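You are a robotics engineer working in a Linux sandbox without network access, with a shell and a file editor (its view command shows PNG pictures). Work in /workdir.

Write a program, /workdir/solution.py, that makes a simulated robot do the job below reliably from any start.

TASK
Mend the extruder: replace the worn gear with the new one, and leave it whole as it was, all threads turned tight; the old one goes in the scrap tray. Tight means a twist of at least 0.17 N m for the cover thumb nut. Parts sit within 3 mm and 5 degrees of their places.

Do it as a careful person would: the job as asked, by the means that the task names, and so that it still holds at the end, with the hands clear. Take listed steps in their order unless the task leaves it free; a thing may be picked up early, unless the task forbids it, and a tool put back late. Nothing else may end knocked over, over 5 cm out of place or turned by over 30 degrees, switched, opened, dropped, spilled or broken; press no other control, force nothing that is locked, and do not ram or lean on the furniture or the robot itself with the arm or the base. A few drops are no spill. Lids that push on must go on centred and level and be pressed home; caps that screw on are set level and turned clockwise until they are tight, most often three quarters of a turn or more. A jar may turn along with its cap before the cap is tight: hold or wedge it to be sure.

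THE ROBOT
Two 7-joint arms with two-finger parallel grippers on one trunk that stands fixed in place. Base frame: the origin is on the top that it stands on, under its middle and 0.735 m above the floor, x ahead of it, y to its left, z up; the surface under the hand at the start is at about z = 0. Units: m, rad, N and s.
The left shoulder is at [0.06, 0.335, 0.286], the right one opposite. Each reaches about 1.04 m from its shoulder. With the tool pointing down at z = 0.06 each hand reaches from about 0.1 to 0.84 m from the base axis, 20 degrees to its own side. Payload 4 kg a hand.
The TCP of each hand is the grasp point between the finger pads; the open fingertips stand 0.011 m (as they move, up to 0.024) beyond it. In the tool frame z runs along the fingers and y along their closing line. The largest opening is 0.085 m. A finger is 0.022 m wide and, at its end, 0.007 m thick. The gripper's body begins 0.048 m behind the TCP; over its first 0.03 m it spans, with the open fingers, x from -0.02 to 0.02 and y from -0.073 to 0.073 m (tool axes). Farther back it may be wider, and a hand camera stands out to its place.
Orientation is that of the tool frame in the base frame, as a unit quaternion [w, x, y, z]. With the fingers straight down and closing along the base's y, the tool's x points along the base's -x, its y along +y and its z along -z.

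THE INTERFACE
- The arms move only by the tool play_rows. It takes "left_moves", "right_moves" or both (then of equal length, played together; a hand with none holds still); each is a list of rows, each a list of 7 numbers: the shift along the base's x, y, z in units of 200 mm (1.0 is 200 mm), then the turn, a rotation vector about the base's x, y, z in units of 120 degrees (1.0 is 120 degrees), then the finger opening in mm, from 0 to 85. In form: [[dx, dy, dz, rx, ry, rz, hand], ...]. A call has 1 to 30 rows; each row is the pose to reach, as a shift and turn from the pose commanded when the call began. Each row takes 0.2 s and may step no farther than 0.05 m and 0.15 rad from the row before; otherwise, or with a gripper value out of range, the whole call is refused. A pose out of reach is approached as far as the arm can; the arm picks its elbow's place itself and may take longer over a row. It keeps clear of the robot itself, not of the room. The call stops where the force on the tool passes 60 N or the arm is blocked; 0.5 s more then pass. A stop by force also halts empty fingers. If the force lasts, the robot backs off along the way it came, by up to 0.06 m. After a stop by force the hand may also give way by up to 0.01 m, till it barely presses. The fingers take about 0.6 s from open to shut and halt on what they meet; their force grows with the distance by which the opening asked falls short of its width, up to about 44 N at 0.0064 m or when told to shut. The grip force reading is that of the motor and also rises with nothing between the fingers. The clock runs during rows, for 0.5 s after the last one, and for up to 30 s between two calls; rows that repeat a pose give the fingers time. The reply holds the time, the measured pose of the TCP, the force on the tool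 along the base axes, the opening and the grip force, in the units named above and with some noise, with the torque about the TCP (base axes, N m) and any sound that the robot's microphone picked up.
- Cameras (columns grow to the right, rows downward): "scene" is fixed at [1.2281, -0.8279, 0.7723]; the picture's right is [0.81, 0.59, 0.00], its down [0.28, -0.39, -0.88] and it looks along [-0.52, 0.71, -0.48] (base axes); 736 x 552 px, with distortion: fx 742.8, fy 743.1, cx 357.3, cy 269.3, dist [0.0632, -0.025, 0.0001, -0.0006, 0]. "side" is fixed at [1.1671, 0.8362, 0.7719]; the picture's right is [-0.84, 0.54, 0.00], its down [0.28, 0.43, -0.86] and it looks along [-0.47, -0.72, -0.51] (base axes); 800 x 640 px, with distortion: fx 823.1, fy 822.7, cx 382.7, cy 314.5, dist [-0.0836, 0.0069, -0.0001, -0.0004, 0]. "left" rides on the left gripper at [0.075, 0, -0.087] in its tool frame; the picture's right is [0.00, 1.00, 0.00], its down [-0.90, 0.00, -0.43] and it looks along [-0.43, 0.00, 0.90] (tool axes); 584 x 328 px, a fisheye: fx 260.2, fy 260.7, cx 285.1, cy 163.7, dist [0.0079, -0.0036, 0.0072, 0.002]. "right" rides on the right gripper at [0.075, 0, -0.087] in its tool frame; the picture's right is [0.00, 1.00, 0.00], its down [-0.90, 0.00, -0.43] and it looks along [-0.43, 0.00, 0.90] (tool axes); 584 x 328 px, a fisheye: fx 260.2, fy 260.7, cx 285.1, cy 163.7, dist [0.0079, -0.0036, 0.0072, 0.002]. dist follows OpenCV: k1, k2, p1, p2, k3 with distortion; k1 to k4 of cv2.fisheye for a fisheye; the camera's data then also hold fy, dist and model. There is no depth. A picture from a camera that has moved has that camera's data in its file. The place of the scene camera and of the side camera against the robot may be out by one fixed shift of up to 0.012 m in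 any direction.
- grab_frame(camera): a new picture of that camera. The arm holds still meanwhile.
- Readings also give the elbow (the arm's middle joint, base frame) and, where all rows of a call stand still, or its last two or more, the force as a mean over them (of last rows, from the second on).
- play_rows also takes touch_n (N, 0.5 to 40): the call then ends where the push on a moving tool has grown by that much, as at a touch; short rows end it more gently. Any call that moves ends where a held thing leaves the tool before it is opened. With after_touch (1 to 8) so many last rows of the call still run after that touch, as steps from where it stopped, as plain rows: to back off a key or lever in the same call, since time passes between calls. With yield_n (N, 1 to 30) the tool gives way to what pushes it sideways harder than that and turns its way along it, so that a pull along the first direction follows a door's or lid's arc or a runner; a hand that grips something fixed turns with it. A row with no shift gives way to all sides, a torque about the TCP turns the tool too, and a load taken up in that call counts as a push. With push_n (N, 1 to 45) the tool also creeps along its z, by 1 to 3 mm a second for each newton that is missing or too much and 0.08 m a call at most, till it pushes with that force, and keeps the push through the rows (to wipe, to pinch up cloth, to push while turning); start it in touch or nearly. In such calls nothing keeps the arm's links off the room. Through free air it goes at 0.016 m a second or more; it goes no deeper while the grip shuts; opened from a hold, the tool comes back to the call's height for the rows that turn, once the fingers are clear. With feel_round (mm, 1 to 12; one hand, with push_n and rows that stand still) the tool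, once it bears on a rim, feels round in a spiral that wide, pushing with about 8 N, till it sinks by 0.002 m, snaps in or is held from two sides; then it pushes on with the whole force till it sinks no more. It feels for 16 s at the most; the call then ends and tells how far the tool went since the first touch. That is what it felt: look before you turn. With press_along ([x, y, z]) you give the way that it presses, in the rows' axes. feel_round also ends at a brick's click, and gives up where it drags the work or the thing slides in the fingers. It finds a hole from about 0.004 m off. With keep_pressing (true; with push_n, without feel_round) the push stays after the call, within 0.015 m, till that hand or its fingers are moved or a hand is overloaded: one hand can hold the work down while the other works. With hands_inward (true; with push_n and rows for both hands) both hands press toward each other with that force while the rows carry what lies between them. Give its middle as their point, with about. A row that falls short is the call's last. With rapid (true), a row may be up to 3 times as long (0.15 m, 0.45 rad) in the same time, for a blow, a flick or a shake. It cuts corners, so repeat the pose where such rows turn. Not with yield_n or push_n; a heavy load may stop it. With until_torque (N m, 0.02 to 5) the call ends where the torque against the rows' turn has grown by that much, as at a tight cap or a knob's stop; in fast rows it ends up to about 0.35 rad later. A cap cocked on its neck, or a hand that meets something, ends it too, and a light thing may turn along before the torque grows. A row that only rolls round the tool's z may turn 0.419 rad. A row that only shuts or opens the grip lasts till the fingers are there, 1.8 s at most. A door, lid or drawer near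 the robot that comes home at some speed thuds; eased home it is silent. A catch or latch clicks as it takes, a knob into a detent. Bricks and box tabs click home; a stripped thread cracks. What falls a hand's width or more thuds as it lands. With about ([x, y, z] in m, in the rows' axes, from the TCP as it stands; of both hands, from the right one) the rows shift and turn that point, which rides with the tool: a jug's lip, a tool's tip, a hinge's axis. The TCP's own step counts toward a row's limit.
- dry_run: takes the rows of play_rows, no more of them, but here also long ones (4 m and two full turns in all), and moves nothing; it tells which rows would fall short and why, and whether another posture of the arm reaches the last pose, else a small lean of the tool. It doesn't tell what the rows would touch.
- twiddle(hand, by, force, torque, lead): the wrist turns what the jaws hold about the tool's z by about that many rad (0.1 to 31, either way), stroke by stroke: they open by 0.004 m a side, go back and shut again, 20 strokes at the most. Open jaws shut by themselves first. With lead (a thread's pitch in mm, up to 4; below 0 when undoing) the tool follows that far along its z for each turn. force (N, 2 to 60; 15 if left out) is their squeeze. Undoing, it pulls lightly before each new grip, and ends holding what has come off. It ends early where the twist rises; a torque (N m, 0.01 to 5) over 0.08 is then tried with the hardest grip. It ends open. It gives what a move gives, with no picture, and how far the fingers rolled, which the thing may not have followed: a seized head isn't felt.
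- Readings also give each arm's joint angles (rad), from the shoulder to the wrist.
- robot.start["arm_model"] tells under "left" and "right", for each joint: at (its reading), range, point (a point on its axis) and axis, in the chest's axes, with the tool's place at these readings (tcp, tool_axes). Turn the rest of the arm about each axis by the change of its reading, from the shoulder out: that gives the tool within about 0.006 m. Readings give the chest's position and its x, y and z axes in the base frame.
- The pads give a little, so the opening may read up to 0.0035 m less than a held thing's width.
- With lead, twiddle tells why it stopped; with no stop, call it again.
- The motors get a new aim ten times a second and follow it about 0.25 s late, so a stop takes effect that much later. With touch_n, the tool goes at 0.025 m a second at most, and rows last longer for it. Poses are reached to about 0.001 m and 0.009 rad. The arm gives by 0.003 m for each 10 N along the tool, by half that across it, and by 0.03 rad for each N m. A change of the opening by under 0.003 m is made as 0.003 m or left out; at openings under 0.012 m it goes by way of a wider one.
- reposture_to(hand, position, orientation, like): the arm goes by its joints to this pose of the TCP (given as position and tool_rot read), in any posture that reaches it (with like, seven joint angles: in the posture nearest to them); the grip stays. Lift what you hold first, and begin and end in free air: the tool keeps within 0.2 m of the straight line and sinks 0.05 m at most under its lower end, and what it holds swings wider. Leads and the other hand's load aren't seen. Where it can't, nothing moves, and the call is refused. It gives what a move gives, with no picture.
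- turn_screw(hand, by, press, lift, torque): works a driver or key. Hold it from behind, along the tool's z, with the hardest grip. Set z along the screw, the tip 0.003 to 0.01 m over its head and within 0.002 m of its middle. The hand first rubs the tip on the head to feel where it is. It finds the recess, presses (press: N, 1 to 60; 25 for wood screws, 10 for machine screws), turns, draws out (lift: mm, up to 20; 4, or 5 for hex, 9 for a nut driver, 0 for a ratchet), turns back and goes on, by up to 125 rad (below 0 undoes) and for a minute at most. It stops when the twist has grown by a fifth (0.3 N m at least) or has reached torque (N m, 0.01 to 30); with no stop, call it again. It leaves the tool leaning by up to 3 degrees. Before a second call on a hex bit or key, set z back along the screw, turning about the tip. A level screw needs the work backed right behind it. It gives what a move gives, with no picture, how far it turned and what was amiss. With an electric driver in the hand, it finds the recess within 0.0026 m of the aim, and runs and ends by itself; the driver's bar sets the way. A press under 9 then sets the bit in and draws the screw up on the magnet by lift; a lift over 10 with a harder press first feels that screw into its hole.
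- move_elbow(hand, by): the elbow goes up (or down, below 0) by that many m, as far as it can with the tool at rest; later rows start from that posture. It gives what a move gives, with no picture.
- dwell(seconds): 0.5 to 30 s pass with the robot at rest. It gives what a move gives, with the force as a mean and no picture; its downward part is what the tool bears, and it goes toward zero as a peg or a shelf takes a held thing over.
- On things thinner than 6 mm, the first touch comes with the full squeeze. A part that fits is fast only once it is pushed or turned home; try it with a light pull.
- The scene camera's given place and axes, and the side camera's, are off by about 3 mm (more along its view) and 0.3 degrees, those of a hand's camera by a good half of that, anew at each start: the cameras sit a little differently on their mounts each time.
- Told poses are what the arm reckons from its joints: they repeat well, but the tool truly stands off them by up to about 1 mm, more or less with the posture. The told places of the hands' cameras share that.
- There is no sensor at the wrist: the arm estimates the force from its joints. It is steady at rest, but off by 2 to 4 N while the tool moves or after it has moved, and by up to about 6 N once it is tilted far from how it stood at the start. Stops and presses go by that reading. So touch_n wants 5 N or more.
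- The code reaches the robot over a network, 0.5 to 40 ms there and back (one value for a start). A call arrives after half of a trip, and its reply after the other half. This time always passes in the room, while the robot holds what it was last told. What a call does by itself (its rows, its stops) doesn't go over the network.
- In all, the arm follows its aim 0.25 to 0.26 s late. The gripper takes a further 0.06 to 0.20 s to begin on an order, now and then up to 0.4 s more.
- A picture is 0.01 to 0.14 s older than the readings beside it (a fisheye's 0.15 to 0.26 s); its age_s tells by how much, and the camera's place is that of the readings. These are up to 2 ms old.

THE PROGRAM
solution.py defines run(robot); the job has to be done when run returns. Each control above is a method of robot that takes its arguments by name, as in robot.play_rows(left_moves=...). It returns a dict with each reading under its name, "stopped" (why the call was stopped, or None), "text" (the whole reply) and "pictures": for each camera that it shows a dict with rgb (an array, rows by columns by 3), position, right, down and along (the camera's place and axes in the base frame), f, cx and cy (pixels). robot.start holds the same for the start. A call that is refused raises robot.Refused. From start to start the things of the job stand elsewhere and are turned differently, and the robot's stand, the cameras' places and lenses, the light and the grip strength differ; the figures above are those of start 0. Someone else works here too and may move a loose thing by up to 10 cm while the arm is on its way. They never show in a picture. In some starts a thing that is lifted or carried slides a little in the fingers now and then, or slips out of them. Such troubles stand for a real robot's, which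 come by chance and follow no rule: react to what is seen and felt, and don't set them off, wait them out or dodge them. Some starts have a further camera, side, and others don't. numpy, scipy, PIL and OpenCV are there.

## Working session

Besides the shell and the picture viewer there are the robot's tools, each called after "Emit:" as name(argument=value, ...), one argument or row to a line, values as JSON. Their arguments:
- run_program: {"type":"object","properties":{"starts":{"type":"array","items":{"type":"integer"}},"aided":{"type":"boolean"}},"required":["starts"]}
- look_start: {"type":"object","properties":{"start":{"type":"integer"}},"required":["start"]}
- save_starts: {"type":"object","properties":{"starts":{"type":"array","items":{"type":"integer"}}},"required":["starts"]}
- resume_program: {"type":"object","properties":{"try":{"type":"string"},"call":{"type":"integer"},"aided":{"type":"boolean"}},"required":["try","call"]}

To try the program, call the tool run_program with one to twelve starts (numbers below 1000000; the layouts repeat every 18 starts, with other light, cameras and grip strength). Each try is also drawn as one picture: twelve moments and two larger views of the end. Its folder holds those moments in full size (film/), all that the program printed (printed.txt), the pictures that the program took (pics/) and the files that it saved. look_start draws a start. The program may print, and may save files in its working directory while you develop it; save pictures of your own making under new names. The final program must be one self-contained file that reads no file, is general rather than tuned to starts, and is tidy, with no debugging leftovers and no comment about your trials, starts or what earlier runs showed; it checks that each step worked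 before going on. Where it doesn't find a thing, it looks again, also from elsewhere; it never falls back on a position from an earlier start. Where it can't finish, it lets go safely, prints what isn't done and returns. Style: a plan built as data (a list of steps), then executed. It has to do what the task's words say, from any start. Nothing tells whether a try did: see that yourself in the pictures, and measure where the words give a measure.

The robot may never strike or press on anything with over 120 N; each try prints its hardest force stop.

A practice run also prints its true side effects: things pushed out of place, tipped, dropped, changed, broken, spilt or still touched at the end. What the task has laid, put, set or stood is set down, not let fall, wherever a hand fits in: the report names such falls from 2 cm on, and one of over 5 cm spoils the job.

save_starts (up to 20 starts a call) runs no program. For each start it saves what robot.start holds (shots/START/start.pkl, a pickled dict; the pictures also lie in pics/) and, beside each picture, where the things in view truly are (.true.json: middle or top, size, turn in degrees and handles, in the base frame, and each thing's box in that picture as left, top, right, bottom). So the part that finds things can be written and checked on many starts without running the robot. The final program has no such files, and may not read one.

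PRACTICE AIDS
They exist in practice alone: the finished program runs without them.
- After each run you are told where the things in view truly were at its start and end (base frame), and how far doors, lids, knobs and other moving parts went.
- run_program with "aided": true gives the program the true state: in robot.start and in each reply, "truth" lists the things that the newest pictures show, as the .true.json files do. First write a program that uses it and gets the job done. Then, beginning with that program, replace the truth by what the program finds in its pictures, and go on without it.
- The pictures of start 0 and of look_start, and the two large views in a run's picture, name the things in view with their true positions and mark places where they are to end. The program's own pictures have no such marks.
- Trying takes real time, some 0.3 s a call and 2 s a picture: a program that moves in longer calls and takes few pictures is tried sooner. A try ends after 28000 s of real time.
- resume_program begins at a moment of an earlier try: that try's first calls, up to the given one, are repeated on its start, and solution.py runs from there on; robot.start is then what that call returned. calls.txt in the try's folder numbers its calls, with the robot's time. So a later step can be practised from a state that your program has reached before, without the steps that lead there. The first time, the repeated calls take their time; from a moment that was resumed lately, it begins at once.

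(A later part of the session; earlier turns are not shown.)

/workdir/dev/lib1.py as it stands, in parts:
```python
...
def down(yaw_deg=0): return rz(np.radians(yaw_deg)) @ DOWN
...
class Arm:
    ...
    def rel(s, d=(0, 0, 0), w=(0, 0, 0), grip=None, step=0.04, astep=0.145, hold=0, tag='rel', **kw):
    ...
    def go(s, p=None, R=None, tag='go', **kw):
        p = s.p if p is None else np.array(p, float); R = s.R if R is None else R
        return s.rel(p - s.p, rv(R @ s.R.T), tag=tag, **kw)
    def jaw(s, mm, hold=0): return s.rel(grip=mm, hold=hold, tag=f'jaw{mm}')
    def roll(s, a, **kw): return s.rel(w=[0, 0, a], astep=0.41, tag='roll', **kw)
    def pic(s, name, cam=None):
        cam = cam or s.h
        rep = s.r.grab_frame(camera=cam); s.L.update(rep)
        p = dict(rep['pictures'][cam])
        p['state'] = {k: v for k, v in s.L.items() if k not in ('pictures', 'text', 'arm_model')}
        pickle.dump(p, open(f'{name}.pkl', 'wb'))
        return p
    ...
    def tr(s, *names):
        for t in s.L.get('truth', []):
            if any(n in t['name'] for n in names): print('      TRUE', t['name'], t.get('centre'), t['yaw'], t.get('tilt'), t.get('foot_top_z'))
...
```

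View /workdir/v/a.png

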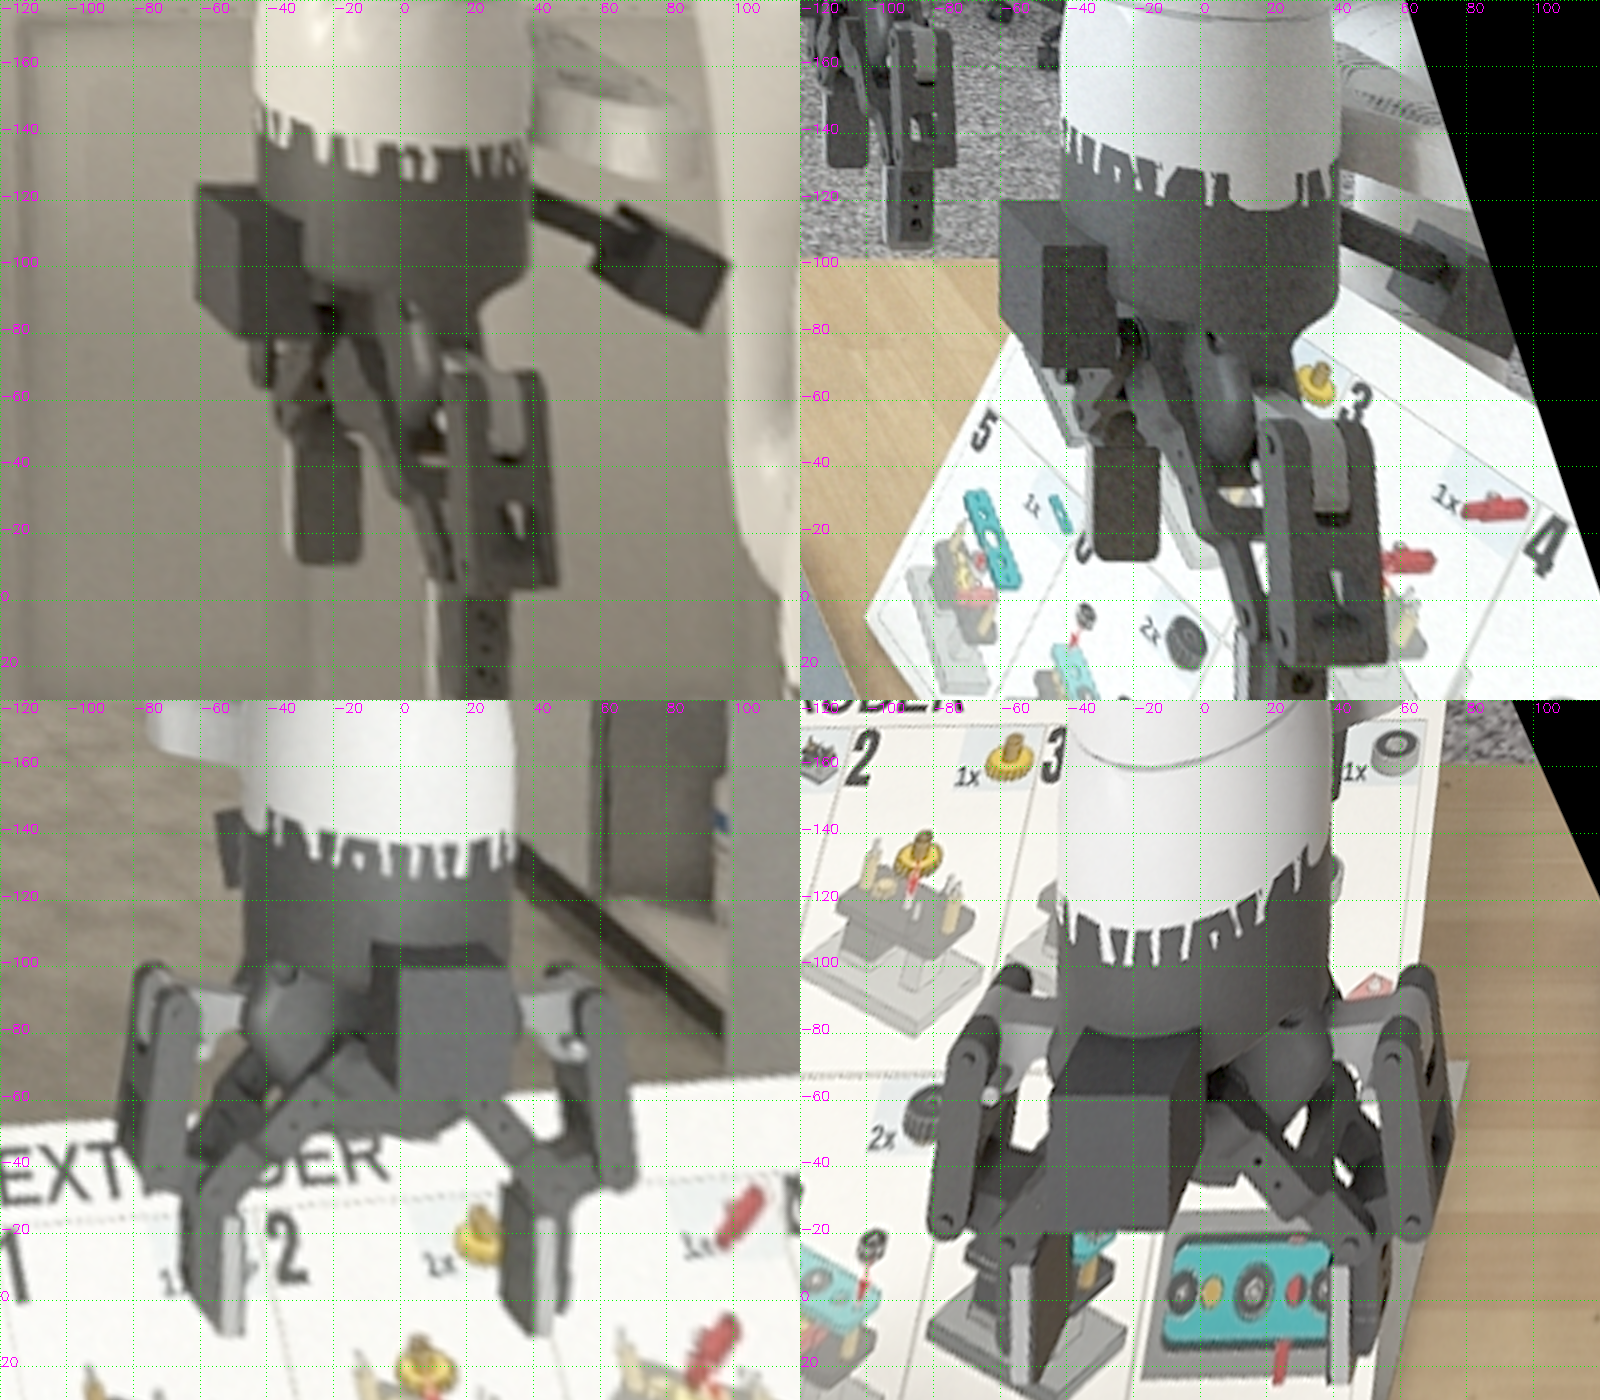

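```bash
cd /workdir; cat > dev/e7.py <<'EOF'
def tget(a, name):
    return [t for t in a.L['truth'] if t['name'] == name]
def run(robot):
    a = Arm(robot, 'right'); l = Arm(robot, 'left')
    T = {t['name']: t for t in robot.start['truth']}
    c = np.array(T['gear cover']['centre']); c[2] = 0
    l.go([0.45, 0.36, 0.33], down(45))
    a.go(c + [0, -0.07, 0.26], down(-90), hold=1); a.pic('s0')
    a.go(c + [0, -0.04, 0.16], hold=1); a.pic('k0')
    a.go(c + [0, 0.0, 0.15], hold=1); a.pic('k1')
    a.roll(-np.pi / 2, hold=1); a.pic('k2')
    a.roll(np.pi, hold=1); a.pic('k3')
    a.go(c + [0.0, -0.2, 0.16], down(-90), grip=25, hold=1); a.pic('f0')
    a.go(c + [0.0, -0.2, 0.22], down(-90), hold=1); a.pic('s1'); a.pic('sc', 'scene')
    g = tget(a, 'new gear'); g = np.array(g[0]['centre'] if g else T['new gear']['centre'])
    print('gear', T['new gear']['centre'], g, 'tray', T.get('scrap tray', {}).get('centre'), tget(a, 'scrap tray'))
    b = a
    if np.hypot(g[0] - 0.06, g[1] + 0.335) > 0.68:
        a.go([0.45, -0.36, 0.3]); b = l
    yaw = (-179 if g[0] > c[0] else -1) if abs(g[1] - c[1]) < 0.12 else -90
    if b is l: yaw = 90
    b.go([g[0], g[1], 0.2], down(yaw), grip=30)
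    b.go([g[0], g[1], 0.10], hold=1); b.pic('g0'); b.tr('new gear', 'tray')
    for i in range(3):
        g = tget(b, 'new gear')
        if not g or g[0]['tilt'] > 5: break
        g = np.array(g[0]['centre'])
        if np.hypot(*(g[:2] - b.p[:2])) > 0.01: b.go([b.p[0], b.p[1], 0.17]); b.go([g[0], g[1], 0.17])
        b.go([g[0], g[1], 0.0455]); b.jaw(0)
        b.rel(Z * 0.125); b.rel([0, -0.06, 0]); b.rel([0, 0.06, 0], hold=1); b.pic(f'h{i}'); b.tr('new gear')
        b.go([g[0], g[1], 0.06]); b.rel(-Z * 0.02, step=0.004, touch_n=6, tag='touch'); b.jaw(30); b.rel(Z * 0.05, hold=1); b.pic(f'p{i}'); b.tr('new gear')
EOF
cat dev/lib1.py dev/e7.py > solution.py
```

```text
(no output)
```

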